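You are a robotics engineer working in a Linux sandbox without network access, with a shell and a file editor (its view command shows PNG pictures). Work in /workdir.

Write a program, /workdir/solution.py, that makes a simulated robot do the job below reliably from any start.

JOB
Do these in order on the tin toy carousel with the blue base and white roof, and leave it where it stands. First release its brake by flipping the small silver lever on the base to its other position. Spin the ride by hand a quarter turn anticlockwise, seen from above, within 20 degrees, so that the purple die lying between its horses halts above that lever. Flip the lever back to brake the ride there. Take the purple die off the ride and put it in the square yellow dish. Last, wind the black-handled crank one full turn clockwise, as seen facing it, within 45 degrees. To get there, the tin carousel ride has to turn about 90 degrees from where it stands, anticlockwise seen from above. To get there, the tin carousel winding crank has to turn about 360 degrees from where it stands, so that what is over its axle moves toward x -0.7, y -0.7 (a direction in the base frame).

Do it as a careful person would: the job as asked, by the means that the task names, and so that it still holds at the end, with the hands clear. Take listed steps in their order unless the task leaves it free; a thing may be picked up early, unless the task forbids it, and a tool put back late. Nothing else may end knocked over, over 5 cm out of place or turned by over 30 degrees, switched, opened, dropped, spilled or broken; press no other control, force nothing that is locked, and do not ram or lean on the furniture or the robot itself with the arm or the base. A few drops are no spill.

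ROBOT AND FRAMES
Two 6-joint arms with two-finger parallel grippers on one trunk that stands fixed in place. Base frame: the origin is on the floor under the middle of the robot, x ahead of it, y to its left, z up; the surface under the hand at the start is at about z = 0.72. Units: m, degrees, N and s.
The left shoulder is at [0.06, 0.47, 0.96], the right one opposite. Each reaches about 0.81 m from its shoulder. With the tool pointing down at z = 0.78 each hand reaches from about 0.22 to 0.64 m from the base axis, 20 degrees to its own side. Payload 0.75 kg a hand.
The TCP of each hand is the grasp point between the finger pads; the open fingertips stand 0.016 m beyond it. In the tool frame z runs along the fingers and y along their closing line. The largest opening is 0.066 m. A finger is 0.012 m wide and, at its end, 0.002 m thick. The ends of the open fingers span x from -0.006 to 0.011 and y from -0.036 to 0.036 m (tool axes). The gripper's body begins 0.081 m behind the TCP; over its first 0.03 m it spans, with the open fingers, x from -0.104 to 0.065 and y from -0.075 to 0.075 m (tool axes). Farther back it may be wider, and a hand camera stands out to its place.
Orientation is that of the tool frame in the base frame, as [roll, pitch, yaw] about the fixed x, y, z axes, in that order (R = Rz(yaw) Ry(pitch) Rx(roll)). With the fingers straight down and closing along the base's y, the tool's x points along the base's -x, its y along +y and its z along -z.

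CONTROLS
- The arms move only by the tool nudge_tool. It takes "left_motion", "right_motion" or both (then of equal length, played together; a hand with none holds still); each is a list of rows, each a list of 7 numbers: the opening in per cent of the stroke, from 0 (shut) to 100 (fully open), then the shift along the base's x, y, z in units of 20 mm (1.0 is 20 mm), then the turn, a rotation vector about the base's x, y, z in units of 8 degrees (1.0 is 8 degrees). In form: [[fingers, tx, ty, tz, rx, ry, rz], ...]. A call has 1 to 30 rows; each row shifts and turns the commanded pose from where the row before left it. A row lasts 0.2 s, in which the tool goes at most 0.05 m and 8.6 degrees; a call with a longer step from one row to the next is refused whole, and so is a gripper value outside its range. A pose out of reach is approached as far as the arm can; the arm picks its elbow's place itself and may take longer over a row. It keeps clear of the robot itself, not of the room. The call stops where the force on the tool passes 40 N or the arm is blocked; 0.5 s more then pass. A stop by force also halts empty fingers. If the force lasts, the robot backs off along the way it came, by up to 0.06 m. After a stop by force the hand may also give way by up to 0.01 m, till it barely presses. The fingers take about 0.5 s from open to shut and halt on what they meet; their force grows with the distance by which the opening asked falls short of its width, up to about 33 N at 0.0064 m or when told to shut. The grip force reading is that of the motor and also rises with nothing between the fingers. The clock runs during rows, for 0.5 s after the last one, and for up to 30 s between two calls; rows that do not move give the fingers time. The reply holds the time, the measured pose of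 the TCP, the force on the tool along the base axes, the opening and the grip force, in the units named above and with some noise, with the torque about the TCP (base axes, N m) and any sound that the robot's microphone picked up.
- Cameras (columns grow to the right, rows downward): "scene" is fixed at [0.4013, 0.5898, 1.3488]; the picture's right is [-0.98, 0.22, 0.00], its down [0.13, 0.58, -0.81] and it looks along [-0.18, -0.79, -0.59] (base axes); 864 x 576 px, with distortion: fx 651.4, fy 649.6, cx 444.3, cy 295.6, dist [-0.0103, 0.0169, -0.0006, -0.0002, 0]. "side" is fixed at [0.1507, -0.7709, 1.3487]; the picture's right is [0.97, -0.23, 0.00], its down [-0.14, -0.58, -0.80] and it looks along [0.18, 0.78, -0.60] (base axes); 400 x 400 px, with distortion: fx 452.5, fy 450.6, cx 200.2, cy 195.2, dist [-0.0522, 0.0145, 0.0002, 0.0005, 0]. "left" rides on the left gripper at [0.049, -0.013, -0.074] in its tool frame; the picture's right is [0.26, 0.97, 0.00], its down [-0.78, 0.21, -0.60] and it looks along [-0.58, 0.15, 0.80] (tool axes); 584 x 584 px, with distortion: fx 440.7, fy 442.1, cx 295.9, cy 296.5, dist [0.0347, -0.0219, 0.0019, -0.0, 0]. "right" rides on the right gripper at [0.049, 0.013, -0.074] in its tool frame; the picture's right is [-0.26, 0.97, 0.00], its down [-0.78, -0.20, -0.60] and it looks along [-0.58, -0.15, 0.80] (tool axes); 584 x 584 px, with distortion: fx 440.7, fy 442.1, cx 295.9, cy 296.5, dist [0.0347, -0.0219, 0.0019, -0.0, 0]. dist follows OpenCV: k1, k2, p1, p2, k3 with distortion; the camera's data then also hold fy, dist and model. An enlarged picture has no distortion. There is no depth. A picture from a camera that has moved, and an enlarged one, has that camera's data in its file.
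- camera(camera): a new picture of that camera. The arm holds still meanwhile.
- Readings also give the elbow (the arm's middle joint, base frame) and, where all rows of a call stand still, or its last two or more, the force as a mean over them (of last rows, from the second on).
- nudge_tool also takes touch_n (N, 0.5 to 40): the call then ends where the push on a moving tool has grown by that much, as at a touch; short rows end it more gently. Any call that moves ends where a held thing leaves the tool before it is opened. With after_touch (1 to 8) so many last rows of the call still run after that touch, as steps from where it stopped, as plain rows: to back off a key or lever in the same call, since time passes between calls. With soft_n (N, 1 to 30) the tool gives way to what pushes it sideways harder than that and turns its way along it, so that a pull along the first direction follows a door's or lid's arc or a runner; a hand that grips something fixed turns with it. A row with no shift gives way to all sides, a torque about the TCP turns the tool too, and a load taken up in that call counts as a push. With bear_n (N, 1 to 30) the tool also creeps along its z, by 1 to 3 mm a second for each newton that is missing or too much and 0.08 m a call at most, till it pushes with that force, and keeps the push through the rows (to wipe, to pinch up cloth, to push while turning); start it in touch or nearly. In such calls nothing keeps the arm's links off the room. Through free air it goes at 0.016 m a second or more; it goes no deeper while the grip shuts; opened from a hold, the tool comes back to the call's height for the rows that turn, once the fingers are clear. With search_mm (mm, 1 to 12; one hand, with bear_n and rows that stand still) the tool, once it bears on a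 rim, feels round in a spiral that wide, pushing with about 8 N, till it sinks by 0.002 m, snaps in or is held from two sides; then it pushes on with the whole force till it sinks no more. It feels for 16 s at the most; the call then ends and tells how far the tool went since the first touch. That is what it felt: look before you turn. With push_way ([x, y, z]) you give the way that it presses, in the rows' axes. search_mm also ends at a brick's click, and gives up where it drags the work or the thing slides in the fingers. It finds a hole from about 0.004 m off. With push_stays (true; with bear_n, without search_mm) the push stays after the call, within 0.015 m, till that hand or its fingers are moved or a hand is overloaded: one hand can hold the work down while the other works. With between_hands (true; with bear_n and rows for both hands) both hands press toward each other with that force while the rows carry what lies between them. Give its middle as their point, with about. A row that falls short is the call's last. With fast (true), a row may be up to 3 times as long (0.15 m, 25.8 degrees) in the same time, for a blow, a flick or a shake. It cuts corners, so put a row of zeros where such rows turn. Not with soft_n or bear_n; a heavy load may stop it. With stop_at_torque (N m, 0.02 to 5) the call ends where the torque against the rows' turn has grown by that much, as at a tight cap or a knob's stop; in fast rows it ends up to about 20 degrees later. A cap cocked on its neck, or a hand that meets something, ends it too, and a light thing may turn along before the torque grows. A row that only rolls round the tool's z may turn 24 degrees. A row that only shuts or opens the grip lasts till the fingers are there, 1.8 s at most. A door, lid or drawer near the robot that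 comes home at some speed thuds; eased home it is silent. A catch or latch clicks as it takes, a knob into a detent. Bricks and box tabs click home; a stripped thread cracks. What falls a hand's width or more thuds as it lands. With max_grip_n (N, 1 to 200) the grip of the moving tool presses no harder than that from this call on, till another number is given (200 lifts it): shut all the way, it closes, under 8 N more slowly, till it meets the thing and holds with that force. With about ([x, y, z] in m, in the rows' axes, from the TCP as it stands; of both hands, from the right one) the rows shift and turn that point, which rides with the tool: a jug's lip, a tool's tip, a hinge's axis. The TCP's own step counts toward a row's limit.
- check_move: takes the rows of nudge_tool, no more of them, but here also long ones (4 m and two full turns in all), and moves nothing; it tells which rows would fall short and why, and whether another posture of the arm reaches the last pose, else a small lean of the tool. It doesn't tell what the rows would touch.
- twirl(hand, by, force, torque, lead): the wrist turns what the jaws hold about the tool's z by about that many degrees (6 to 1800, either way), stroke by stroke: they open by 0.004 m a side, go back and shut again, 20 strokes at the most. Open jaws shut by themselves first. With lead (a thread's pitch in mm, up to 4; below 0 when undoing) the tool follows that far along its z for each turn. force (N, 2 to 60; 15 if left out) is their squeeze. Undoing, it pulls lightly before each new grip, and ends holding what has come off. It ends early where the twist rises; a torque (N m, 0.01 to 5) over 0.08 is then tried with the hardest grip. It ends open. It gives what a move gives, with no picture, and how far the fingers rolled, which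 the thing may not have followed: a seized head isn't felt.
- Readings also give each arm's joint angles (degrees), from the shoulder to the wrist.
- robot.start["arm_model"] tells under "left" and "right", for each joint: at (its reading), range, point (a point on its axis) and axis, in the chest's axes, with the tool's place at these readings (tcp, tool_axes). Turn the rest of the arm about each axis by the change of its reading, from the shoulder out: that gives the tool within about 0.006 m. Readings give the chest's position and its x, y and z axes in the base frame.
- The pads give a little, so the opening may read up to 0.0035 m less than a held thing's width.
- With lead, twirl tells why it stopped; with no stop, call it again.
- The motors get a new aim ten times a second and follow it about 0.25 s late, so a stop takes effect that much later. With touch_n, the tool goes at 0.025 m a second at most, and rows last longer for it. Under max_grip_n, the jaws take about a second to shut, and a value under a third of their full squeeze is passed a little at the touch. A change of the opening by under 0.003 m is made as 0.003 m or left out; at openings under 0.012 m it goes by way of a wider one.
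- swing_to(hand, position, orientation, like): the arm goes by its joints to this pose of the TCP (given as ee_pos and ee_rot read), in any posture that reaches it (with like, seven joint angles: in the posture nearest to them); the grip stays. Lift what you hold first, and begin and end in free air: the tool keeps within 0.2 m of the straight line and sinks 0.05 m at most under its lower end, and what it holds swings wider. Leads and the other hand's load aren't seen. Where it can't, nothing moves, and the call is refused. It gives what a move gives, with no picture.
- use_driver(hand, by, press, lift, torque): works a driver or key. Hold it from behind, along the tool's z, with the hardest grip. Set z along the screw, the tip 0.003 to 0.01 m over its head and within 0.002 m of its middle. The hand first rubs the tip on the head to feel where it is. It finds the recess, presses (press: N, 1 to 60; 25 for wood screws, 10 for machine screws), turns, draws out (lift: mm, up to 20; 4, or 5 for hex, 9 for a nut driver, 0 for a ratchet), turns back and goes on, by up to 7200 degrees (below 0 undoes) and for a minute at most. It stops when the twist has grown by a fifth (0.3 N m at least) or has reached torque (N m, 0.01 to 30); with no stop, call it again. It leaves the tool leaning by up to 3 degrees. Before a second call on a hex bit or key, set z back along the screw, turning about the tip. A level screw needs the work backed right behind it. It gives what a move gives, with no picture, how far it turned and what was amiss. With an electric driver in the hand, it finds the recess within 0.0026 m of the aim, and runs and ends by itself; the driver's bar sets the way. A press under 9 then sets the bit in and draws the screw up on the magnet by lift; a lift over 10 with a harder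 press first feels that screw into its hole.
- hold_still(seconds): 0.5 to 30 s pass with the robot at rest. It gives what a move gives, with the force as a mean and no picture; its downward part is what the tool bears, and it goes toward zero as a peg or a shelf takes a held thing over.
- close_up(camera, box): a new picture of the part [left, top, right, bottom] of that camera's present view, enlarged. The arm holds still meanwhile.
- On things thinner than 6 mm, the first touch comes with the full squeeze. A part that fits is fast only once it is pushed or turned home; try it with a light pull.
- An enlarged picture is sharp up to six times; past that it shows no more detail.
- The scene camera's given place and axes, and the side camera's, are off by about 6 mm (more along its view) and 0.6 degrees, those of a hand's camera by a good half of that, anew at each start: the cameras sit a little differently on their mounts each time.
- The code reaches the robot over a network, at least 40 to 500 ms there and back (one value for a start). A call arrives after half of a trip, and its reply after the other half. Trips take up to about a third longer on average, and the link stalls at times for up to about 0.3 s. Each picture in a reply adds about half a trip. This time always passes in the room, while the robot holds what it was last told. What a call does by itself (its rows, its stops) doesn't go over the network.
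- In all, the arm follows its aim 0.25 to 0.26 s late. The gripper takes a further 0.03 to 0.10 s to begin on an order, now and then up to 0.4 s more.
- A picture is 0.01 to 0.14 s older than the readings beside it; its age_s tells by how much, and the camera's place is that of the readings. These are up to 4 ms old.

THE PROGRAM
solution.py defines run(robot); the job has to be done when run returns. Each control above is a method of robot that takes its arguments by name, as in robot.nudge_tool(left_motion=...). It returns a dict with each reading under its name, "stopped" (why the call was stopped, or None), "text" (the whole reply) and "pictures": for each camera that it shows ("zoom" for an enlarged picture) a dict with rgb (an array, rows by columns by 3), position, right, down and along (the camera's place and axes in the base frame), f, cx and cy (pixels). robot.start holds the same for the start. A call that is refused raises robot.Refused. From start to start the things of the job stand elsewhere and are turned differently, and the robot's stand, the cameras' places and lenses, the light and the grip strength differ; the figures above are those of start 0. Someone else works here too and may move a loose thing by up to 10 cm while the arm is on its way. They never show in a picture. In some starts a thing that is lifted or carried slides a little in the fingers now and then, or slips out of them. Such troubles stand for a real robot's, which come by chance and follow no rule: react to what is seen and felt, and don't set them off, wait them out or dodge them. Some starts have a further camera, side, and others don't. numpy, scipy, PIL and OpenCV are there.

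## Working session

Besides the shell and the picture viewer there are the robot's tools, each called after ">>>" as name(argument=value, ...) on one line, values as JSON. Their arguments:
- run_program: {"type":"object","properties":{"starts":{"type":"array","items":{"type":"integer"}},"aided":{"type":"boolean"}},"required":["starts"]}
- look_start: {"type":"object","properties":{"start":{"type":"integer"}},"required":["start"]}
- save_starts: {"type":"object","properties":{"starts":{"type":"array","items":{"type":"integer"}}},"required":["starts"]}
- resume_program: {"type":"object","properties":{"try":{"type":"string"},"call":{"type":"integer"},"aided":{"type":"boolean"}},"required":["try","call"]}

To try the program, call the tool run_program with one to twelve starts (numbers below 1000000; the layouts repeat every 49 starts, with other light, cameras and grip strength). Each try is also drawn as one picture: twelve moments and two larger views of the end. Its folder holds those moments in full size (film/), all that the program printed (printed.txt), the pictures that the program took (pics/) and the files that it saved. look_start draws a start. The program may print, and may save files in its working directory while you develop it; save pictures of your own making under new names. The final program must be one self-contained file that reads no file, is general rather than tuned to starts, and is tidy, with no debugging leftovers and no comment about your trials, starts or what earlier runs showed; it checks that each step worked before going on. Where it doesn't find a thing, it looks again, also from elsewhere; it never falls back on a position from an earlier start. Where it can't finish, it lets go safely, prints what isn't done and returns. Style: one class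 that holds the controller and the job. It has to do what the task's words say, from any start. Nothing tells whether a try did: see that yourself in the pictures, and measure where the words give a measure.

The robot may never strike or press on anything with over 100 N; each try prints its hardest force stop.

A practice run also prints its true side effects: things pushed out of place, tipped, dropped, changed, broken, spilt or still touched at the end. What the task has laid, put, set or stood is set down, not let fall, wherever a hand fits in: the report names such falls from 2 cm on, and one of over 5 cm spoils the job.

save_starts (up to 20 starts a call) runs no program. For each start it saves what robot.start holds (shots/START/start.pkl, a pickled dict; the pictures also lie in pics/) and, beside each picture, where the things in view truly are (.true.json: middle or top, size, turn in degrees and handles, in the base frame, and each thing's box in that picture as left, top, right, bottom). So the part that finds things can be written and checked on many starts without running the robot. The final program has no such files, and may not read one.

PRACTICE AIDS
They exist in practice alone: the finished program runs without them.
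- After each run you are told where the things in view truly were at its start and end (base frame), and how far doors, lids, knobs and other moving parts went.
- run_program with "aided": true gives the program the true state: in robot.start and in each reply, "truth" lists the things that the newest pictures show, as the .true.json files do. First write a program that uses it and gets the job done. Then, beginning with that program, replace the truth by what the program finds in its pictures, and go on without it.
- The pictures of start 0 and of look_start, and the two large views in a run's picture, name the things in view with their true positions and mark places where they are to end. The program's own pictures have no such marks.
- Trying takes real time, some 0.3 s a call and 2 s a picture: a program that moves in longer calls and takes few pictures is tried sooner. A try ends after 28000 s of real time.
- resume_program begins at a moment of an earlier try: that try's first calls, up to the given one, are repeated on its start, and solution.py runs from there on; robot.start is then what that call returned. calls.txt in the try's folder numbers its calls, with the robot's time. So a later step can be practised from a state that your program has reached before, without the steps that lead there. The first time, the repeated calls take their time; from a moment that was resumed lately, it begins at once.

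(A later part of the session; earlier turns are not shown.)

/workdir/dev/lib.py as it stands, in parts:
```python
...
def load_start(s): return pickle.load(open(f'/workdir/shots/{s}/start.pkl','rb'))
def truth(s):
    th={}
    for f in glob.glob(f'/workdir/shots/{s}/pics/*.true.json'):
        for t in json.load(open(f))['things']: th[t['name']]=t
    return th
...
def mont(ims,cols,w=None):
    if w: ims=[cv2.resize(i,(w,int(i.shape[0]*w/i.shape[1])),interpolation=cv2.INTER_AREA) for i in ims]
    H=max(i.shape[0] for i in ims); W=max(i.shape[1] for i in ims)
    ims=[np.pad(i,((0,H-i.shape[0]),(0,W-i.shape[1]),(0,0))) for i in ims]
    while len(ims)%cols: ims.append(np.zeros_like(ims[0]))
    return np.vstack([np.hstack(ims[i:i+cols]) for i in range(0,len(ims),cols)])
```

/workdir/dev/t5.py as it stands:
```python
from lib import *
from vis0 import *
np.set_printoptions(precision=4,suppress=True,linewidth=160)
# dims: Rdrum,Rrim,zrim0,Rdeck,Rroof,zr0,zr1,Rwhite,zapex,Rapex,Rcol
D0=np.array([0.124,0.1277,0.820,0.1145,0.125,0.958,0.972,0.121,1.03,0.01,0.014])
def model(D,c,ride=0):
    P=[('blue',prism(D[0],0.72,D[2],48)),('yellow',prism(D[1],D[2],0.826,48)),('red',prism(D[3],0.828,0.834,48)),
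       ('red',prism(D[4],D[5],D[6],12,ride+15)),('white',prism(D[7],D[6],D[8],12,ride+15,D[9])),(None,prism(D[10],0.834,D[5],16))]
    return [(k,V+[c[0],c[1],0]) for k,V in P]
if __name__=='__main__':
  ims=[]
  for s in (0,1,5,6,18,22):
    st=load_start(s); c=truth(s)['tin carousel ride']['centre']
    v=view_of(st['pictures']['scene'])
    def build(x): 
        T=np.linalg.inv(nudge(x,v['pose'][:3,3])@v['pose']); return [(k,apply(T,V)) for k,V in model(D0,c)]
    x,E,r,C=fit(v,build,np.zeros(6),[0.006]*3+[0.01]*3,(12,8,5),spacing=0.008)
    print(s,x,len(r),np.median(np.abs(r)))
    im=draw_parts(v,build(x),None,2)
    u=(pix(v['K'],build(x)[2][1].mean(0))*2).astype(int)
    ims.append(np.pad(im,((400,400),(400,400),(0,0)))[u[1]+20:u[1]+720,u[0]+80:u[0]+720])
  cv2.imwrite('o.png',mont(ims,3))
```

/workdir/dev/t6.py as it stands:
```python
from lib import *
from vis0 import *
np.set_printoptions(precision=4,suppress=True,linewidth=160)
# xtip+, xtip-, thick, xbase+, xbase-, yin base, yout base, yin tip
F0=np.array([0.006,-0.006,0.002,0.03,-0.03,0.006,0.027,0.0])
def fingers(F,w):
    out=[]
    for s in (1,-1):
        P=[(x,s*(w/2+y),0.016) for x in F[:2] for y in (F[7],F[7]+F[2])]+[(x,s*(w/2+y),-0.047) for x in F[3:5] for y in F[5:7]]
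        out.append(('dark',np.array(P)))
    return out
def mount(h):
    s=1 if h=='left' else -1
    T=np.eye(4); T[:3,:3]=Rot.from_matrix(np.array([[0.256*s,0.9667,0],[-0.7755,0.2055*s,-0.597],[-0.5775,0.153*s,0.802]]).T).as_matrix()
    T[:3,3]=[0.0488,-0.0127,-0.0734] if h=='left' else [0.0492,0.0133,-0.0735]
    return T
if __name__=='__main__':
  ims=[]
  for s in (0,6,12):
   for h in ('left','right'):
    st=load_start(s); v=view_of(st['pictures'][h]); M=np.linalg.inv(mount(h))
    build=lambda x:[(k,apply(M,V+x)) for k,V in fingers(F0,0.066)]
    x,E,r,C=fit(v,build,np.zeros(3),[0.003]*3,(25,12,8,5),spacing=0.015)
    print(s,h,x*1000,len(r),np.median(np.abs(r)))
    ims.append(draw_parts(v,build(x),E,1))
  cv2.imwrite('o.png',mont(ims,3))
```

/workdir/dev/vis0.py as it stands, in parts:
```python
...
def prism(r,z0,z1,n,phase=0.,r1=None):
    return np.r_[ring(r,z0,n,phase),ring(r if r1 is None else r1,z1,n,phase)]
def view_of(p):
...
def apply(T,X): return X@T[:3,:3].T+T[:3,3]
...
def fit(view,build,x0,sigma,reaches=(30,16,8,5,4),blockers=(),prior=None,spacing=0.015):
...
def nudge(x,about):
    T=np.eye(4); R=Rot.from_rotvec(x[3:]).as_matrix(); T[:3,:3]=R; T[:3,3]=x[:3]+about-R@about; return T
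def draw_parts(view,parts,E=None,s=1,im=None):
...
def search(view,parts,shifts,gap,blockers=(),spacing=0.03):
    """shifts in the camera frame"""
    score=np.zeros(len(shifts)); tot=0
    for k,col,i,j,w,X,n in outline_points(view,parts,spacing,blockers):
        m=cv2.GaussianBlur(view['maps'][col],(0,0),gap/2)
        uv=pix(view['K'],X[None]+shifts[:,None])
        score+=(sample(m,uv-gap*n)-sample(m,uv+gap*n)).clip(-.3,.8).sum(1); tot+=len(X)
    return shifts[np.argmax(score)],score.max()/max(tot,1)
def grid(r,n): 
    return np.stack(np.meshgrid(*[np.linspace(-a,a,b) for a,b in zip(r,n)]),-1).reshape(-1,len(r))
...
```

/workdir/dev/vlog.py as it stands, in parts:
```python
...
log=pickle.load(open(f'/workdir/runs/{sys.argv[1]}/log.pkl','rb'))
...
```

```bash
cd /workdir/dev; cat e3.py e2.py t9.py t10b.py; cat ../runs/006_start0/printed.txt | head -30; cat ../runs/006_start0/calls.txt | head -10; python -c "
import pickle
st=pickle.load(open('/workdir/shots/0/start.pkl','rb'))
print({k:v for k,v in st.items() if k not in ('pictures','text')})
print(st['text'])"
```

```text
def exp(x):
    c=np.array(x.tr['tin carousel ride']['centre'])*[1,1,0]
    park=np.radians([10,-25,105,0,100,10])
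    for h,o,sg in (('right','left',1),('left','right',-1)):
        x.jgo(o,park)
        def view(tag,r,z,pitch,az,up,pic=True):
            a=np.radians(az)
            q,e=x.solve(h,c+[-r*np.cos(a),-r*np.sin(a),z],tool(az,pitch,up),[70,30,95,-60,60,-70 if up else 110])
            if e>1e-4: print(tag,'no ik'); return
            x.jgo(h,q,tag=tag,still=2)
            if pic: x.pic(h,tag)
        view('A0',0.26,1.06,65,0,False)
        view('A1',0.25,0.97,55,0,False)
        view('A2',0.22,0.90,50,20*sg,False)
        view('A3',0.22,0.88,50,0,False)
        view('A4',0.19,0.84,48,0,False)
        q=x.qc[h].copy()
        for j in range(5):
            for d in (1,-1):
                q[j]+=np.radians(d*2.5*(-1 if j in(1,2) else 1)); x.jgo(h,q.copy(),tag='j%d%+d'%(j,d),still=2); x.pic(h,'j%d%+d'%(j,d))
        view('A5',0.26,1.02,45,0,False)
        view('B0',0.26,1.04,15,0,True)
        view('B1',0.24,0.96,12,25*sg,True)
        view('B2',0.20,0.94,22,0,True)
        view('B3',0.19,0.91,22,-15*sg,True)
        view('B4',0.24,1.05,30,0,True)
        x.jgo(h,park+[0,0,0,0,0,-2])
def exp(x):
    h='right'
    c=np.array(x.tr['tin carousel ride']['centre'])*[1,1,0]
    x.go('left',[0.25,0.5,1.15])
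    x.go(h,[0.26,-0.15,1.12])
    p,R=x.cmd[h]
    print(x.last['text'])
    x.go(h,R=R@Rot.from_euler('z',90,degrees=True).as_matrix(),ang=8)
    if x.last[h+'_joint angles'][6]>60: 
        print('wrong way'); x.go(h,R=R,ang=8);x.go(h,R=R@Rot.from_euler('z',-90,degrees=True).as_matrix(),ang=8)
    x.go(h,R=tool(0,90))
    x.go(h,c+[-0.24,0,1.08],tool(0,30))
    def view(tag,r,z,pitch,az=0,g=None,dy=0):
        a=np.radians(az)
        x.go(h,c+[-r*np.cos(a),-r*np.sin(a)+dy,z],tool(az,pitch),g=g,tag=tag,still=2); x.pic(h,tag)
    view('over',0.25,1.03,10)
    view('over2',0.24,0.95,10)
    view('over3',0.24,0.92,15,20)
    view('die',0.17,0.90,20)
    view('die2',0.15,0.875,20,g=50)
    view('lev1',0.19,0.86,35,g=100)
    view('lev2',0.19,0.81,40)
    view('lev3',0.18,0.80,50,g=50)
    view('lev4',0.20,0.90,30,g=100)
    view('back',0.24,1.0,30,g=100)
from lib import *
from vis0 import *
from t5 import model
D=np.array([123.35,127.7,821.26,114.2,125.63,956.24,971.81,120.27,1030.42,10.98,14.])/1000
it=pickle.load(open('fitted.pkl','rb'))
def rect(m,o,u,v,ur,vr,s=5000):
    U,V=np.meshgrid(np.arange(ur[0],ur[1],1/s),np.arange(vr[1],vr[0],-1/s))
    X=o+U[...,None]*u+V[...,None]*v
    uv=pix(m['K'],apply(np.linalg.inv(m['pose']),X)).astype(np.float32)
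    im=cv2.remap(m['rgb'][:,:,::-1],uv[...,0],uv[...,1],cv2.INTER_CUBIC); im=(255*(im/255.)**.7).astype(np.uint8); o=im.copy()
    for a in np.arange(np.ceil(ur[0]*100),ur[1]*100): 
        x=int((a/100-ur[0])*s); cv2.line(im,(x,0),(x,9999),(0,255,0)); cv2.putText(im,'%d'%a,(x+2,12),0,.45,(255,255,255))
    for a in np.arange(np.ceil(vr[0]*100),vr[1]*100): 
        y=int((vr[1]-a/100)*s); cv2.line(im,(0,y),(9999,y),(0,255,0)); cv2.putText(im,'%d'%a,(2,y-2),0,.45,(255,255,255))
    return cv2.addWeighted(im,.6,o,.4,0)
ims=[]
p=load_pic('/workdir/runs/003_start18/pics/001_zoom.png'); v=view_of(p); c=np.array([.52,-.05,0])
def build(x): 
    T=np.linalg.inv(nudge(x,v['pose'][:3,3])@v['pose']); return [(k,apply(T,V)) for k,V in model(D,c)]
x,E,r,C=fit(v,build,np.zeros(6),[0.006]*3+[0.01]*3,(20,12,8,5),spacing=0.008)
m=dict(rgb=v['rgb'],K=v['K'],pose=nudge(x,v['pose'][:3,3])@v['pose'])
Z=np.array([0,0,1.])
def e(a): return np.array([np.cos(np.radians(a)),np.sin(np.radians(a)),0])
for a in (135,315,45): ims.append(rect(m,c+0.08*e(a),e(a+90),Z,(-.05,.05),(.825,.93),6000))
ims.append(rect(it[3],np.array([.57,0,.84]),e(0),e(90),(-.12,.0),(-.1,.1),3000))
ims.append(rect(m,c+[0,0.001,0],e(180),Z,(.11,.19),(.73,.81),7000))
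p=load_pic('/workdir/runs/003_start18/pics/002_zoom.png'); v2=view_of(p); m2=dict(rgb=v2['rgb'],K=v2['K'],pose=m['pose'])
ims.append(rect(m2,c,e(135),Z,(.11,.21),(.715,.8),6000))
cv2.imwrite('o.png',mont(ims,3))
from lib import *
from kin import Kin
np.set_printoptions(precision=2,suppress=True,linewidth=160)
for s in (0,2,11):
    M=pickle.load(open(f'/workdir/runs/006_start{s}/moves.pkl','rb')); st=load_start(s)
    for h in ('right','left'):
        k=Kin(st,h); E=[];T=[];Dq=[]; prev=k.at
        for m in M:
            if m['h']!=h: continue
            q=np.radians(np.array(m['read'][h+'_joint angles'])[k.idx]); J=k.fk(q,True)[2]
            W=np.r_[m['read'].get(h+'_mean force',m['read'][h+'_force']),m['read'][h+'_ft_torque']]
            E.append(np.degrees(q-m['qc'])); T.append(J.T@W); Dq.append(np.degrees(q-prev)); prev=q
            if s==0 and h=='right': print('%-5s'%m['tag'],E[-1],T[-1],Dq[-1].round(0))
        E,T,Dq=map(np.array,(E,T,Dq))
        up=[E[Dq[:,j]>0.5,j] for j in range(6)]; dn=[E[Dq[:,j]<-0.5,j] for j in range(6)]
        print(s,h,'up',np.array([np.median(u) for u in up]),'dn',np.array([np.median(u) for u in dn]),'kp',np.array([np.polyfit(np.radians(E[:,j]),T[:,j],1)[0] for j in range(6)]))
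         l t6.6 p [0.2819 0.4302 1.1127] err mm [ 2.5 -1.2  3.3] deg [-0.6  0.4 -0.2] F [11.2, -2.8, 9.2] w 0.066 0.0 q [9.6, -24.1, 0.0, 103.7, 0.7, 100.8, 9.5]  
A0       r t11.2 p [ 0.2593 -0.0018  1.0603] err mm [-0.7 -1.8  0.3] deg [-0.6 -0.1  0.6] F [-4.7, -19.4, -6.7] w 0.066 0.0 q [76.3, 26.1, 0.0, 56.7, -24.4, 91.1, 73.7]  
A1       r t14.5 p [0.2702 0.0003 0.9745] err mm [0.2 0.3 4.5] deg [ 0.1 -0.4  0.6] F [1.1, 4.2, 5.8] w 0.066 0.1 q [78.6, 26.2, 0.0, 76.4, -36.3, 72.8, 87.6]  
A2       r t19.2 p [ 0.3114 -0.078   0.8902] err mm [-1.9 -2.8 -9.8] deg [-1.4  0.1  0.7] F [4.0, 14.4, -3.8] w 0.066 0.1 q [69.4, 16.0, 0.0, 112.6, -54.3, 36.9, 89.0]  
A3       r t23.6 p [ 0.3007 -0.0041  0.881 ] err mm [ 0.7 -4.1  1. ] deg [-0.2 -0.4  0.7] F [-2.3, -17.8, 1.5] w 0.066 0.1 q [76.5, 33.5, 0.0, 85.3, -46.7, 59.8, 99.7]  
A4       r t25.5 p [ 0.3278 -0.0052  0.8406] err mm [-2.2 -5.2  0.6] deg [-0.7 -0.2  0.4] F [-4.6, -13.4, 3.7] w 0.066 0.1 q [74.0, 39.0, 0.0, 84.8, -51.5, 55.8, 103.4]  
j0+1     r t26.8 p [0.3095 0.007  0.8404] err mm [ 0.3 -4.3  0.4] deg [-0.3 -0.2  0.5] F [-0.3, -7.0, 2.9] w 0.066 0.0 q [76.2, 39.1, 0.0, 84.8, -51.6, 55.2, 103.5]  
j0-1     r t28.1 p [ 0.3265 -0.0021  0.841 ] err mm [-3.5 -2.1  1. ] deg [-0.1 -0.4  0.9] F [-1.4, -8.3, 2.8] w 0.066 0.1 q [74.2, 39.0, 0.0, 84.8, -51.8, 55.3, 103.9]  
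j1+1     r t29.4 p [ 0.3267 -0.0013  0.8448] err mm [ -4.6  -5.8 -18.3] deg [-2.5  0.2  1. ] F [-0.5, -1.6, -8.6] w 0.066 0.0 q [74.2, 38.8, 0.0, 84.5, -51.6, 55.6, 103.3]  
j1-1     r t30.7 p [ 0.3273 -0.0008  0.8449] err mm [-2.7 -0.8  4.9] deg [ 0.2 -0.4  0.9] F [-0.7, 3.0, 4.0] w 0.066 0.0 q [74.1, 38.7, 0.0, 84.5, -51.7, 55.3, 103.6]  
j2+1     r t32.0 p [0.3301 0.0082 0.8536] err mm [-3.6 -4.6  0.7] deg [-0.6 -0.2  0.8] F [-4.3, -15.1, 2.5] w 0.066 0.1 q [74.1, 38.8, 0.0, 82.7, -51.7, 55.3, 103.6]  
j2-1     r t33.4 p [ 0.3274 -0.0031  0.8424] err mm [-2.6 -3.1  2.4] deg [ 0.  -0.3  0.8] F [1.4, 8.1, 2.3] w 0.066 0.0 q [74.1, 38.8, 0.0, 85.0, -51.8, 55.1, 103.8]  
j3+1     r t34.7 p [ 0.3222 -0.0055  0.8376] err mm [-2.5 -3.9  2.2] deg [-0.2 -0.4  0.7] F [-3.2, -14.8, 3.2] w 0.066 0.0 q [74.0, 38.8, 0.0, 85.0, -49.3, 55.3, 103.8]  
j3-1     r t36.0 p [ 0.3271 -0.0041  0.8418] err mm [-2.9 -4.1  1.8] deg [-0.1 -0.2  0.5] F [-2.9, -5.3, 3.7] w 0.066 0.1 q [74.0, 38.8, 0.0, 85.0, -51.5, 55.2, 103.8]  
j4+1     r t37.3 p [ 0.3292 -0.0126  0.843 ] err mm [-2.2 -4.1  1.5] deg [-0.3 -0.4  0.7] F [-4.0, -13.1, 1.5] w 0.066 0.1 q [74.0, 38.9, 0.0, 85.0, -51.9, 57.7, 103.8]  
j4-1     r t38.6 p [ 0.328  -0.005   0.8416] err mm [-2.  -5.   1.6] deg [-0.4 -0.4  0.5] F [-4.2, -11.8, 3.9] w 0.066 0.1 q [74.0, 38.9, 0.0, 85.0, -51.9, 55.5, 103.8]  
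A5       r t42.1 p [ 0.2597 -0.0011  1.0022] err mm [ -0.3  -1.1 -17.8] deg [-2.2 -0.2  0.6] F [1.2, -1.0, -8.9] w 0.066 0.2 q [83.0, 25.5, 0.0, 76.5, -46.3, 77.8, 91.7]  
B0       r t49.6 p [0.2601 0.0005 1.0444] err mm [0.1 0.5 4.4] deg [-0.4  1.2 -0.8] F [0.3, 1.5, 3.8] w 0.066 0.0 q [89.0, 27.4, 0.0, 81.9, -74.7, 84.7, -71.9]  
B1       r t56.4 p [ 0.3019 -0.1017  0.9548] err mm [-0.6 -0.3 -5.2] deg [-2.4  0.9 -1. ] F [0.9, 11.2, -7.7] w 0.066 0.0 q [77.6, 11.4, 0.0, 131.7, -111.8, 57.8, -36.9]  
B2       r t62.5 p [ 0.3202 -0.0029  0.9419] err mm [ 0.2 -2.9  1.9] deg [-1.2  1.3 -0.6] F [-2.0, -16.2, 1.5] w 0.066 0.1 q [80.8, 34.5, 0.0, 86.2, -73.3, 71.8, -65.1]  
B3       r t67.2 p [0.3353 0.0482 0.9098] err mm [-1.2 -1.  -0.2] deg [-1.1  1.2 -0.6] F [-3.6, -27.2, 1.6] w 0.066 0.1 q [80.2, 58.9, 0.0, 45.8, -66.4, 90.0, -75.5]  
B4       r t71.7 p [0.2811 0.0022 1.0367] err mm [  1.1   2.2 -13.3] deg [-2.8  1.1 -1. ] F [1.3, 18.7, -0.1] w 0.066 0.2 q [84.0, 27.0, 0.0, 74.7, -60.0, 81.3, -84.9]  
         r t81.7 p [ 0.2831 -0.4305  1.1134] err mm [3.9 0.8 4. ] deg [0.  1.8 0.3] F [10.5, 2.9, 5.8] w 0.066 0.1 q [9.8, -23.0, 0.0, 102.7, 0.3, 102.1, -105.0]  
         r t85.3 p [ 0.2807 -0.4309  1.1138] err mm [1.4 0.5 4.4] deg [1.  0.5 0.7] F [6.6, 3.1, 6.3] w 0.066 0.0 q [9.1, -24.3, 0.0, 103.7, 1.0, 101.0, 8.5]  
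A0       l t95.9 p [0.2586 0.001  1.0617] err mm [-1.4  1.   1.7] deg [ 0.5 -0.1 -0.5] F [-4.5, 19.6, -6.3] w 0.066 0.1 q [76.3, 26.2, 0.0, 56.1, -24.3, 91.4, 73.8]  
A1       l t99.2 p [0.2686 0.0015 0.9703] err mm [-1.4  1.5  0.3] deg [ 0.2  0.1 -0.3] F [2.9, -9.6, 5.6] w 0.066 0.0 q [78.6, 26.2, 0.0, 77.0, -35.9, 72.7, 87.9]  
A2       l t103.9 p [0.3108 0.0781 0.8901] err mm [-2.5  2.9 -9.9] deg [ 1.2  0.6 -0.6] F [4.9, -16.2, -3.5] w 0.066 0.1 q [69.2, 15.9, 0.0, 112.6, -53.4, 36.6, 88.3]  
A3       l t108.2 p [0.2992 0.0048 0.882 ] err mm [-0.8  4.8  2. ] deg [ 0.3 -0.2 -0.8] F [-2.8, 19.4, 0.7] w 0.066 0.0 q [76.6, 33.2, 0.0, 85.5, -46.4, 59.9, 99.4]  
A4       l t110.1 p [0.3258 0.0054 0.8428] err mm [-4.2  5.4  2.8] deg [ 0.4  0.1 -0.6] F [-5.8, 16.7, 5.1] w 0.066 0.1 q [74.1, 38.5, 0.0, 85.2, -51.1, 55.5, 103.3]  
j0+1     l t111.5 p [ 0.3071 -0.0067  0.8434] err mm [-2.1  4.6  3.4] deg [-0.2 -0.3 -0.3] F [-1.5, 5.8, 4.8] w 0.066 0.0 q [76.5, 38.5, 0.0, 85.2, -51.7, 55.2, 104.2]  
1 6.6 s nudge_tool
2 11.2 s nudge_tool
3 11.3 s camera
4 14.5 s nudge_tool
5 14.6 s camera
6 19.2 s nudge_tool
7 19.3 s camera
8 23.6 s nudge_tool
9 23.6 s camera
10 25.5 s nudge_tool
{'stopped': None, 'time_s': 0.0, 'left_ee_pos': [0.2657, 0.116, 1.0955], 'left_ee_rot': [179.5, -0.3, 179.9], 'left_force': [0.3, 1.0, -0.3], 'left_ft_torque': [0.04, 0.01, -0.03], 'left_gripper_width': 0.066, 'left_grip_force': 0.0, 'left_joint angles': [59.8, 11.0, 0.0, 69.0, 0.0, 100.6, 59.7], 'left_elbow': [0.1179, 0.37, 1.243], 'right_ee_pos': [0.3239, -0.1441, 1.0552], 'right_ee_rot': [-179.4, -0.4, -180.0], 'right_force': [-0.9, -1.0, -0.1], 'right_ft_torque': [-0.03, -0.01, -0.01], 'right_gripper_width': 0.066, 'right_grip_force': 0.0, 'right_joint angles': [51.0, 12.4, 0.0, 74.8, 0.0, 93.6, 51.0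], 'right_elbow': [0.1369, -0.375, 1.2399], 'chest position': [0.0001, -0.0, 0.9602], 'chest axes': [[1.0, -0.0004, 0.0], [0.0004, 1.0, 0.0], [0.0, 0.0, 1.0]], 'arm_model': {'left': {'at': [59.84, 11.02, 0.0, 68.95, 0.02, 100.59, 59.71], 'range': [[-175.0, 175.0], [-104.0, 70.0], [0.0, 0.0], [2.0, 178.0], [-175.0, 175.0], [-105.0, 126.0], [-175.0, 175.0]], 'point': [[0.06, 0.47, -0.0481], [0.06, 0.47, 0.0], [0.06, 0.47, 0.0], [0.1182, 0.3699, 0.2831], [0.2171, 0.1996, 0.3179], [0.2666, 0.1145, 0.3353], [0.2661, 0.1153, 0.2306]], 'axis': [[0.0, 0.0, -1.0], [0.8646, 0.5025, 0.0], [0.0, 0.0, 0.0], [0.8646, 0.5025, 0.0], [-0.4948, 0.8514, -0.1741], [0.8646, 0.5024, -0.0004], [0.0053, -0.0084, 1.0]], 'slides': [False, False, False, False, False, False, False], 'tcp': [0.2657, 0.1161, 0.1356], 'tool_axes': [[-1.0, 0.0014, 0.0045], [0.0014, 1.0, 0.0084], [-0.0045, 0.0084, -1.0]]}, 'right': {'at': [51.05, 12.38, 0.0, 74.81, -0.04, 93.6, 50.95], 'range': [[-175.0, 175.0], [-104.0, 70.0], [0.0, 0.0], [2.0, 178.0], [-175.0, 175.0], [-105.0, 126.0], [-175.0, 175.0]], 'point': [[0.06, -0.47, -0.048], [0.06, -0.47, 0.0], [0.06, -0.47, 0.0], [0.137, -0.3747, 0.2803], [0.2626, -0.2194, 0.29], [0.3254, -0.1417, 0.2949], [0.3245, -0.1429, 0.1902]], 'axis': [[0.0, 0.0, 1.0], [-0.7777, 0.6287, 0.0], [0.0, 0.0, 0.0], [-0.7777, 0.6287, 0.0], [0.6279, 0.7767, 0.049], [-0.7777, 0.6287, -0.0007], [-0.0082, -0.0112, -0.9999]], 'slides': [False, False, False, False, False, False, False], 'tcp': [0.3238, -0.144, 0.0952], 'tool_axes': [[-1.0, -0.0008, 0.0074], [-0.0009, 0.9999, -0.0112], [-0.0074, -0.0112, -0.9999]]}}}
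time_s: 0.0
left_ee_pos: [0.2657, 0.116, 1.0955]
left_ee_rot: [179.5, -0.3, 179.9]
left_force: [0.3, 1.0, -0.3]
left_ft_torque: [0.04, 0.01, -0.03]
left_gripper_width: 0.066
left_grip_force: 0.0
left_joint angles: [59.8, 11.0, 0.0, 69.0, 0.0, 100.6, 59.7]
left_elbow: [0.1179, 0.37, 1.243]
right_ee_pos: [0.3239, -0.1441, 1.0552]
right_ee_rot: [-179.4, -0.4, -180.0]
right_force: [-0.9, -1.0, -0.1]
right_ft_torque: [-0.03, -0.01, -0.01]
right_gripper_width: 0.066
right_grip_force: 0.0
right_joint angles: [51.0, 12.4, 0.0, 74.8, 0.0, 93.6, 51.0]
right_elbow: [0.1369, -0.375, 1.2399]
chest position: [0.0001, -0.0, 0.9602]
chest axes: [[1.0, -0.0004, 0.0], [0.0004, 1.0, 0.0], [0.0, 0.0, 1.0]]
```

View /workdir/start0/pics/000_scene.png

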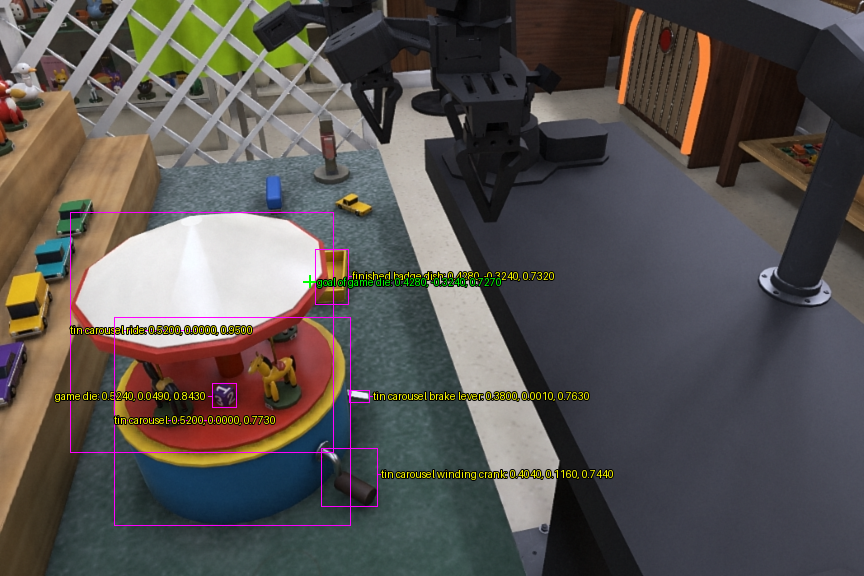

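```bash
cd /workdir/dev; cat vlog.py; python -c "
import pickle
for s in (0,2,11):
    L=pickle.load(open(f'/workdir/runs/006_start{s}/log.pkl','rb')); print([e['tag'] for e in L])
"; python - <<'E'
from lib import *
ims=[]
for s in (0,2,11):
    L=pickle.load(open(f'/workdir/runs/006_start{s}/log.pkl','rb'))
    for i in (0,9,10,11): ims.append(L[i]['pic']['rgb'][:,:,::-1])
cv2.imwrite('o.png',mont(ims,4,420))
E
```

```text
from lib import *
import sys
log=pickle.load(open(f'/workdir/runs/{sys.argv[1]}/log.pkl','rb'))
sel=[int(a) for a in sys.argv[4:]] or range(len(log))
ims=[]
for i in sel:
    e=log[i]; im=e['pic']['rgb'][:,:,::-1].copy()
    cv2.putText(im,f"{i} {e['tag']}",(5,25),0,0.9,(0,255,255),2); ims.append(im)
cv2.imwrite('o.png',mont(ims,int(sys.argv[2]),int(sys.argv[3])))
['A0', 'A1', 'A2', 'A3', 'A4', 'j0+1', 'j0-1', 'j1+1', 'j1-1', 'j2+1', 'j2-1', 'j3+1', 'j3-1', 'j4+1', 'j4-1', 'A5', 'B0', 'B1', 'B2', 'B3', 'B4', 'A0', 'A1', 'A2', 'A3', 'A4', 'j0+1', 'j0-1', 'j1+1', 'j1-1', 'j2+1', 'j2-1', 'j3+1', 'j3-1', 'j4+1', 'j4-1', 'A5', 'B0', 'B1', 'B2', 'B3', 'B4']
['A0', 'A1', 'A2', 'A3', 'A4', 'j0+1', 'j0-1', 'j1+1', 'j1-1', 'j2+1', 'j2-1', 'j3+1', 'j3-1', 'j4+1', 'j4-1', 'A5', 'B0', 'B1', 'B2', 'B3', 'B4', 'A0', 'A1', 'A2', 'A3', 'A4', 'j0+1', 'j0-1', 'j1+1', 'j1-1', 'j2+1', 'j2-1', 'j3+1', 'j3-1', 'j4+1', 'j4-1', 'A5', 'B0', 'B1', 'B2', 'B3', 'B4']
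['A0', 'A1', 'A2', 'A3', 'A4', 'j0+1', 'j0-1', 'j1+1', 'j1-1', 'j2+1', 'j2-1', 'j3+1', 'j3-1', 'j4+1', 'j4-1', 'A5', 'B0', 'B1', 'B2', 'B3', 'B4', 'A0', 'A1', 'A2', 'A3', 'A4', 'j0+1', 'j0-1', 'j1+1', 'j1-1', 'j2+1', 'j2-1', 'j3+1', 'j3-1', 'j4+1', 'j4-1', 'A5', 'B0', 'B1', 'B2', 'B3', 'B4']
```

View /workdir/dev/o.png

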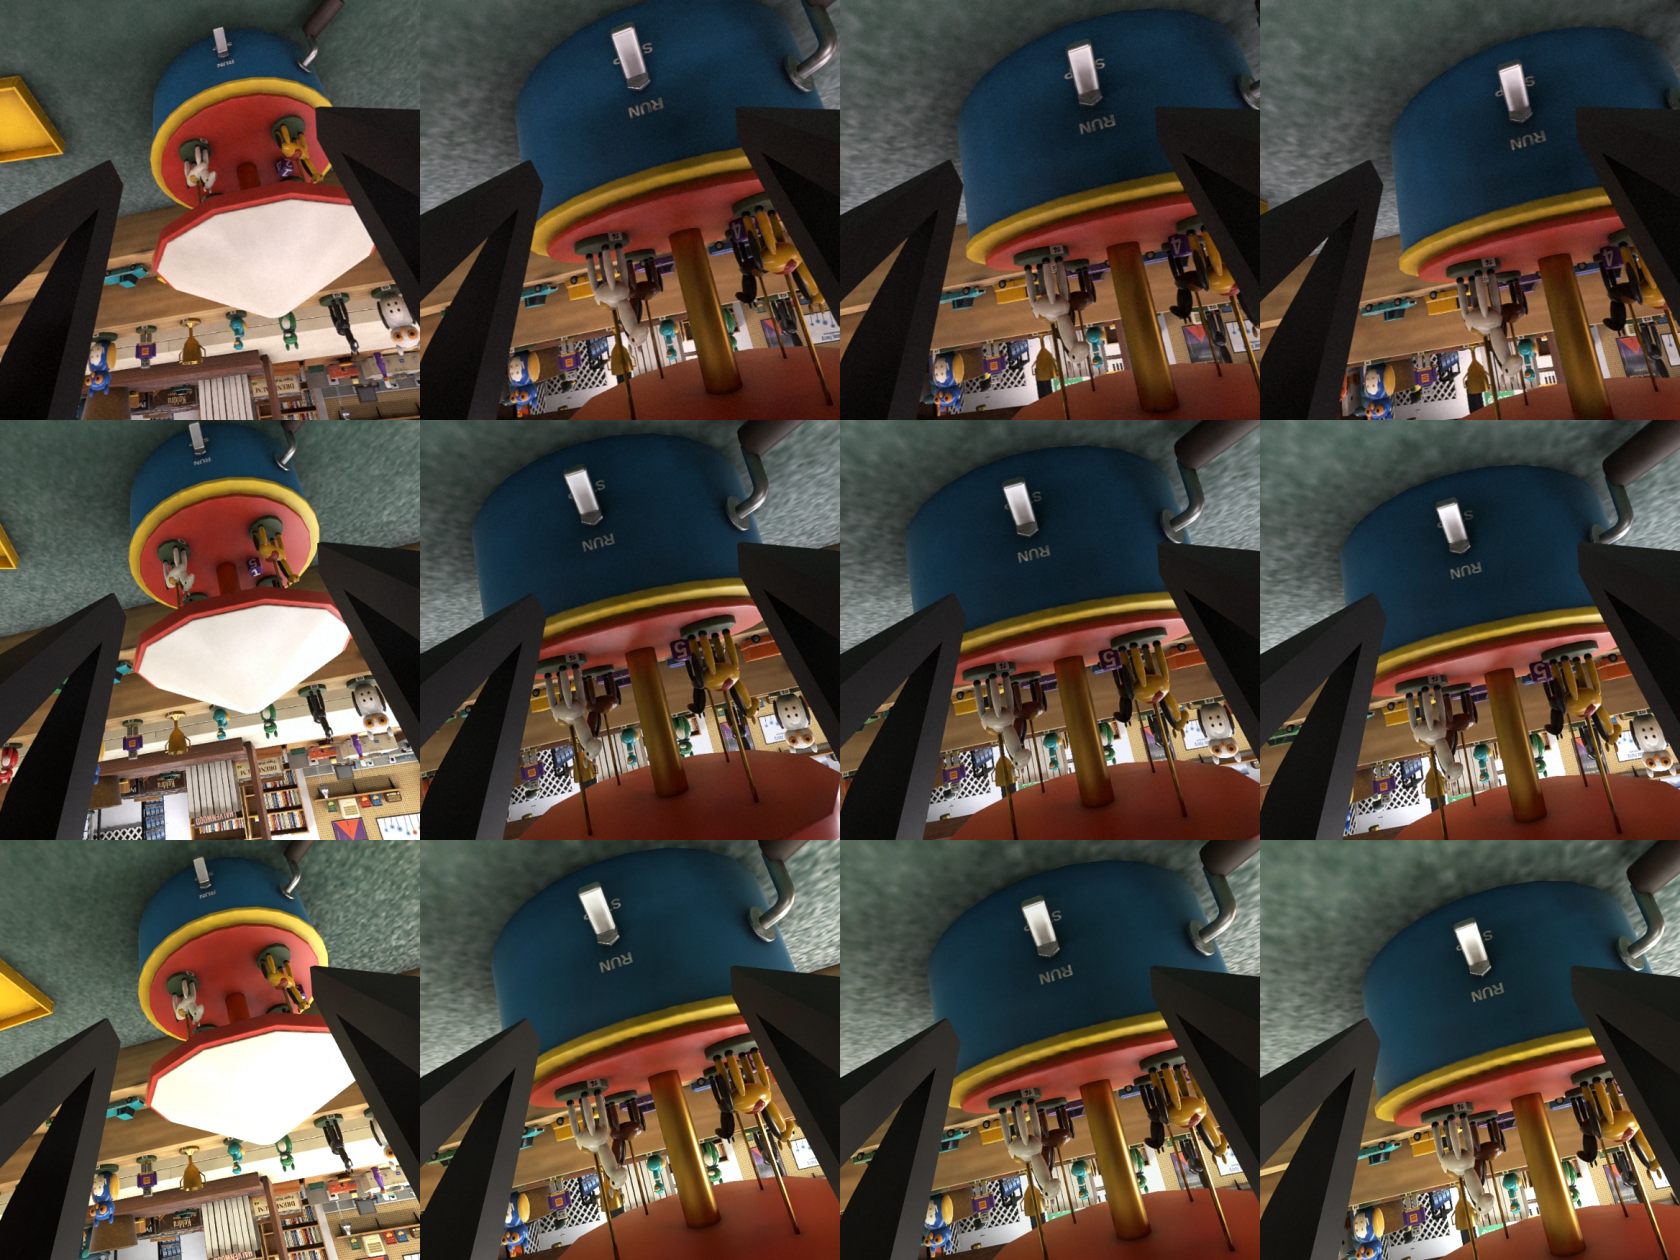

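```bash
cd /workdir/dev; cat > t11.py <<'E'
from lib import *
from vis0 import *
from t6 import fingers,mount
from t5 import model
F=np.array([8.56,-1.01,2.,21.94,-22.17,5.42,27.42,-0.23])/1000
D=np.array([123.35,127.7,821.26,114.2,125.63,956.24,971.81,120.27,1030.42,10.98,14.])/1000
def box(a,b): return np.array([[x,y,z] for x in (a[0],b[0]) for y in (a[1],b[1]) for z in (a[2],b[2])])
def Rz(a): return Rot.from_euler('z',a,degrees=True).as_matrix()
def full(c):
    P=model(D,[0,0])
    L=box((0.0,-.005,-.0025),(.028,.005,.0025))@Rot.from_euler('y',25,degrees=True).as_matrix().T+[.126,0,.77]
    P.append(('notblue',L@Rz(179.6).T))
    for a in (45,135,225,315):
        P.append(('notred',(prism(.02,.834,.84,16)+[.08,0,0])@Rz(a).T))
        P.append((None,box((.072,-.03,.842),(.088,.022,.905))@Rz(a).T))
    return [(k,V+[c[0],c[1],0]) for k,V in P]
def mk(p):
    v=view_of(p); v['maps']['notblue']=1-v['maps']['blue']; v['maps']['notred']=1-v['maps']['red']; return v
if __name__=='__main__':
  out={}; ims=[]
  for s in (0,2,11):
    log=pickle.load(open(f'/workdir/runs/006_start{s}/log.pkl','rb')); st=load_start(s)
    c=truth(s)['tin carousel ride']['centre']; P=full(c)
    for h in ('right','left'):
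        v=mk(st['pictures'][h]); M=np.linalg.inv(mount(h))
        b=lambda x:[(k,apply(M,V+x)) for k,V in fingers(F,0.066)]
        sh,sc=search(v,b(np.zeros(3)),grid([.009]*3,[13,13,7]),5)
        off,E,r,C=fit(v,b,M[:3,:3].T@sh,[0.004]*3,(12,8,5),prior=np.zeros(3))
        print(s,h,'off',off*1000)
        res=[]; x=None
        for e in log:
            if e['cam']!=h: continue
            v=mk(e['pic']); w=e['read'][h+'_gripper_width']
            bl=[apply(M,V+off) for k,V in fingers(F+[.002,-.002,.002,.008,-.004,0,.002,-.001],w)]
            tcp=np.array(e['read'][h+'_ee_pos'])
            def build(x):
                T=np.linalg.inv(nudge(x,tcp)@v['pose']); return [(k,apply(T,V)) for k,V in P]
            x0=np.zeros(6) if x is None else x.copy()
            sh,sc=search(v,build(x0),grid([.036]*3,[13,13,9]),6,bl)
            x0[:3]-=v['pose'][:3,:3]@sh; sg=np.array([.02]*3+[.08]*3)
            x,E,r,C=fit(v,build,x0,sg,(30,20,12,8,5),bl,np.zeros(6))
            T=nudge(x,tcp)@v['pose']
            print('%-5s'%e['tag'],(x[:3]*1000).round(1),np.degrees(x[3:]).round(2),'sd',(np.sqrt(np.diag(C))*[1000,1000,1000,57,57,57]).round(1),len(r),np.median(abs(r)).round(2))
            res.append(dict(tag=e['tag'],cam=T,x=x,C=C,read=e['read'],nom=v['pose']))
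            if e['tag'] in('A4','B2'): ims.append(draw_parts(v,build(x),E))
        out[s,h]=dict(off=off,res=res)
  pickle.dump(out,open('err.pkl','wb')); cv2.imwrite('o.png',mont(ims[:6],3))
E
time python t11.py > t11.txt; head -46 t11.txt
```

```text
0 right off [2.6617 1.6568 2.9754]
A0    [-2.4 -6.9  1.4] [0.81 4.   0.08] sd [0.6 2.4 0.5 0.1 0.1 0.5] 369 0.39
A1    [ -1.3 -11.9  -0. ] [ 0.43  3.88 -0.96] sd [0.5 1.4 0.3 0.1 0.1 0.3] 435 0.41
A2    [  2.  -15.1   2.2] [ 1.28  2.16 -2.57] sd [0.5 0.9 0.4 0.1 0.2 0.3] 393 0.8
A3    [  0.5 -11.3  -0.4] [ 0.6   3.32 -2.85] sd [0.3 0.9 0.4 0.1 0.1 0.2] 347 0.43
A4    [  0.9 -11.7   0.2] [ 0.67  3.22 -3.37] sd [0.3 0.5 0.2 0.1 0.1 0.2] 380 0.59
j0+1  [  1.4 -13.3   0.6] [ 0.47  3.27 -2.94] sd [0.3 1.  0.3 0.1 0.1 0.3] 377 0.47
j0-1  [  1.3 -11.8   0.4] [ 0.65  3.17 -3.3 ] sd [0.3 0.6 0.2 0.1 0.1 0.2] 379 0.57
j1+1  [  1.3 -12.    0.3] [ 0.65  3.22 -3.29] sd [0.3 0.5 0.2 0.1 0.1 0.2] 379 0.56
j1-1  [  1.2 -11.9   0.4] [ 0.63  3.22 -3.31] sd [0.3 0.6 0.2 0.1 0.1 0.2] 380 0.55
j2+1  [  1.8 -14.6  -0.2] [ 0.61  3.21 -2.41] sd [0.3 0.5 0.2 0.1 0.1 0.2] 334 0.55
j2-1  [  1.2 -11.9   0.3] [ 0.68  3.18 -3.29] sd [0.3 0.5 0.2 0.1 0.1 0.2] 380 0.57
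j3+1  [  0.9 -13.1   0.2] [ 0.7   3.21 -2.83] sd [0.3 0.8 0.2 0.1 0.1 0.2] 365 0.59
j3-1  [  1.  -12.1   0.4] [ 0.69  3.15 -3.27] sd [0.3 0.5 0.2 0.1 0.1 0.2] 376 0.6
j4+1  [  0.8 -12.2   0. ] [ 0.71  3.22 -3.24] sd [0.3 0.6 0.3 0.1 0.1 0.2] 336 0.56
j4-1  [  1.  -11.8   0.2] [ 0.71  3.17 -3.32] sd [0.3 0.5 0.2 0.1 0.1 0.2] 381 0.57
A5    [ -1.  -11.9  -1.1] [ 0.05  4.21 -1.38] sd [0.6 2.8 0.5 0.1 0.2 0.6] 391 0.32
B0    [  0.4 -11.4 -11.6] [-0.41  4.17 -2.79] sd [0.5 1.9 0.5 0.1 0.1 0.4] 407 0.34
B1    [  6.5 -20.4  -5.1] [ 0.28  1.89 -3.98] sd [0.9 1.5 0.3 0.1 0.1 0.4] 377 0.43
B2    [ -1.5 -15.9  -9.6] [ 0.19  3.34 -2.73] sd [0.4 1.2 0.5 0.2 0.2 0.3] 306 0.48
B3    [ -1.9 -11.3 -11.9] [ 0.25  4.04 -1.86] sd [0.3 1.1 0.5 0.2 0.2 0.3] 314 0.5
B4    [-3.4 -9.9 -8.9] [-0.03  4.29 -1.81] sd [0.6 1.8 0.4 0.1 0.1 0.4] 345 0.45
0 left off [ 2.9761 -2.1912 -5.1991]
A0    [ 5.8  0.9 -5.1] [ 3.06  0.61 -5.96] sd [0.5 1.8 0.5 0.1 0.1 0.4] 455 0.37
A1    [ 5.6  0.8 -4.2] [ 4.08  0.45 -4.8 ] sd [0.5 1.4 0.4 0.1 0.1 0.3] 503 0.44
A2    [ 4.8  1.4 -3.3] [ 4.18 -1.83 -4.31] sd [0.4 0.7 0.4 0.1 0.1 0.2] 433 0.99
A3    [ 7.7  2.4 -4.9] [ 4.63  0.09 -4.33] sd [0.3 0.9 0.3 0.1 0.1 0.2] 378 0.58
A4    [ 8.3  2.7 -3.5] [ 4.73  0.36 -4.02] sd [0.3 0.6 0.2 0.1 0.1 0.2] 363 0.65
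j0+1  [ 8.5  2.1 -3.6] [ 4.78  0.13 -4.06] sd [0.3 0.7 0.2 0.1 0.1 0.2] 386 0.65
j0-1  [ 8.2  4.4 -3.6] [ 4.77  0.29 -4.47] sd [0.3 0.5 0.2 0.1 0.1 0.2] 367 0.63
j1+1  [ 8.4  3.1 -3.5] [ 4.75  0.28 -4.11] sd [0.3 0.6 0.2 0.1 0.1 0.2] 374 0.64
j1-1  [ 8.3  2.5 -3.6] [ 4.76  0.32 -3.95] sd [0.3 0.6 0.2 0.1 0.1 0.2] 370 0.69
j2+1  [ 9.   2.6 -4.3] [ 4.85 -0.01 -3.9 ] sd [0.3 0.5 0.2 0.1 0.1 0.2] 330 0.71
j2-1  [ 8.4  4.5 -3.7] [ 4.75  0.22 -4.52] sd [0.3 0.4 0.2 0.1 0.1 0.2] 347 0.67
j3+1  [ 8.   4.4 -3.6] [ 4.57  0.31 -4.67] sd [0.3 0.5 0.2 0.1 0.1 0.2] 371 0.56
j3-1  [ 8.5  4.4 -3.6] [ 4.77  0.25 -4.54] sd [0.3 0.5 0.2 0.1 0.1 0.2] 372 0.69
j4+1  [ 8.5  4.6 -3.7] [ 4.82  0.45 -4.48] sd [0.3 0.4 0.2 0.1 0.1 0.2] 339 0.58
j4-1  [ 8.4  2.5 -3.7] [ 4.78  0.29 -3.95] sd [0.3 0.5 0.2 0.1 0.1 0.2] 361 0.68
A5    [ 6.7  1.3 -2.8] [ 5.03  0.84 -4.22] sd [0.5 2.2 0.4 0.1 0.1 0.5] 401 0.42
B0    [ 5.5 -0.2 -7.2] [ 6.91  0.86 -1.22] sd [0.4 1.8 0.5 0.1 0.1 0.4] 442 0.38
B1    [ 5.7  0.1 -6. ] [ 6.26 -2.4  -0.94] sd [0.7 1.2 0.4 0.1 0.1 0.3] 388 0.51
B2    [ 3.7 -0.  -9.5] [ 6.58 -0.02 -1.59] sd [0.4 1.1 0.7 0.2 0.2 0.3] 324 0.48
B3    [  5.   -0.  -10.1] [ 6.53  1.78 -1.49] sd [0.3 0.9 0.5 0.1 0.1 0.3] 356 0.46
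B4    [ 3.1 -0.8 -8.3] [ 6.12  0.96 -2.8 ] sd [0.6 1.5 0.4 0.1 0.1 0.4] 379 0.5
2 right off [-0.9849  1.3699  0.9079]
A0    [-6.8  7.2  3.7] [ 1.06 -1.64  1.68] sd [0.6 2.2 0.5 0.1 0.1 0.5] 426 0.3
real	0m28.876s
user	0m28.960s
sys	0m0.288s
```

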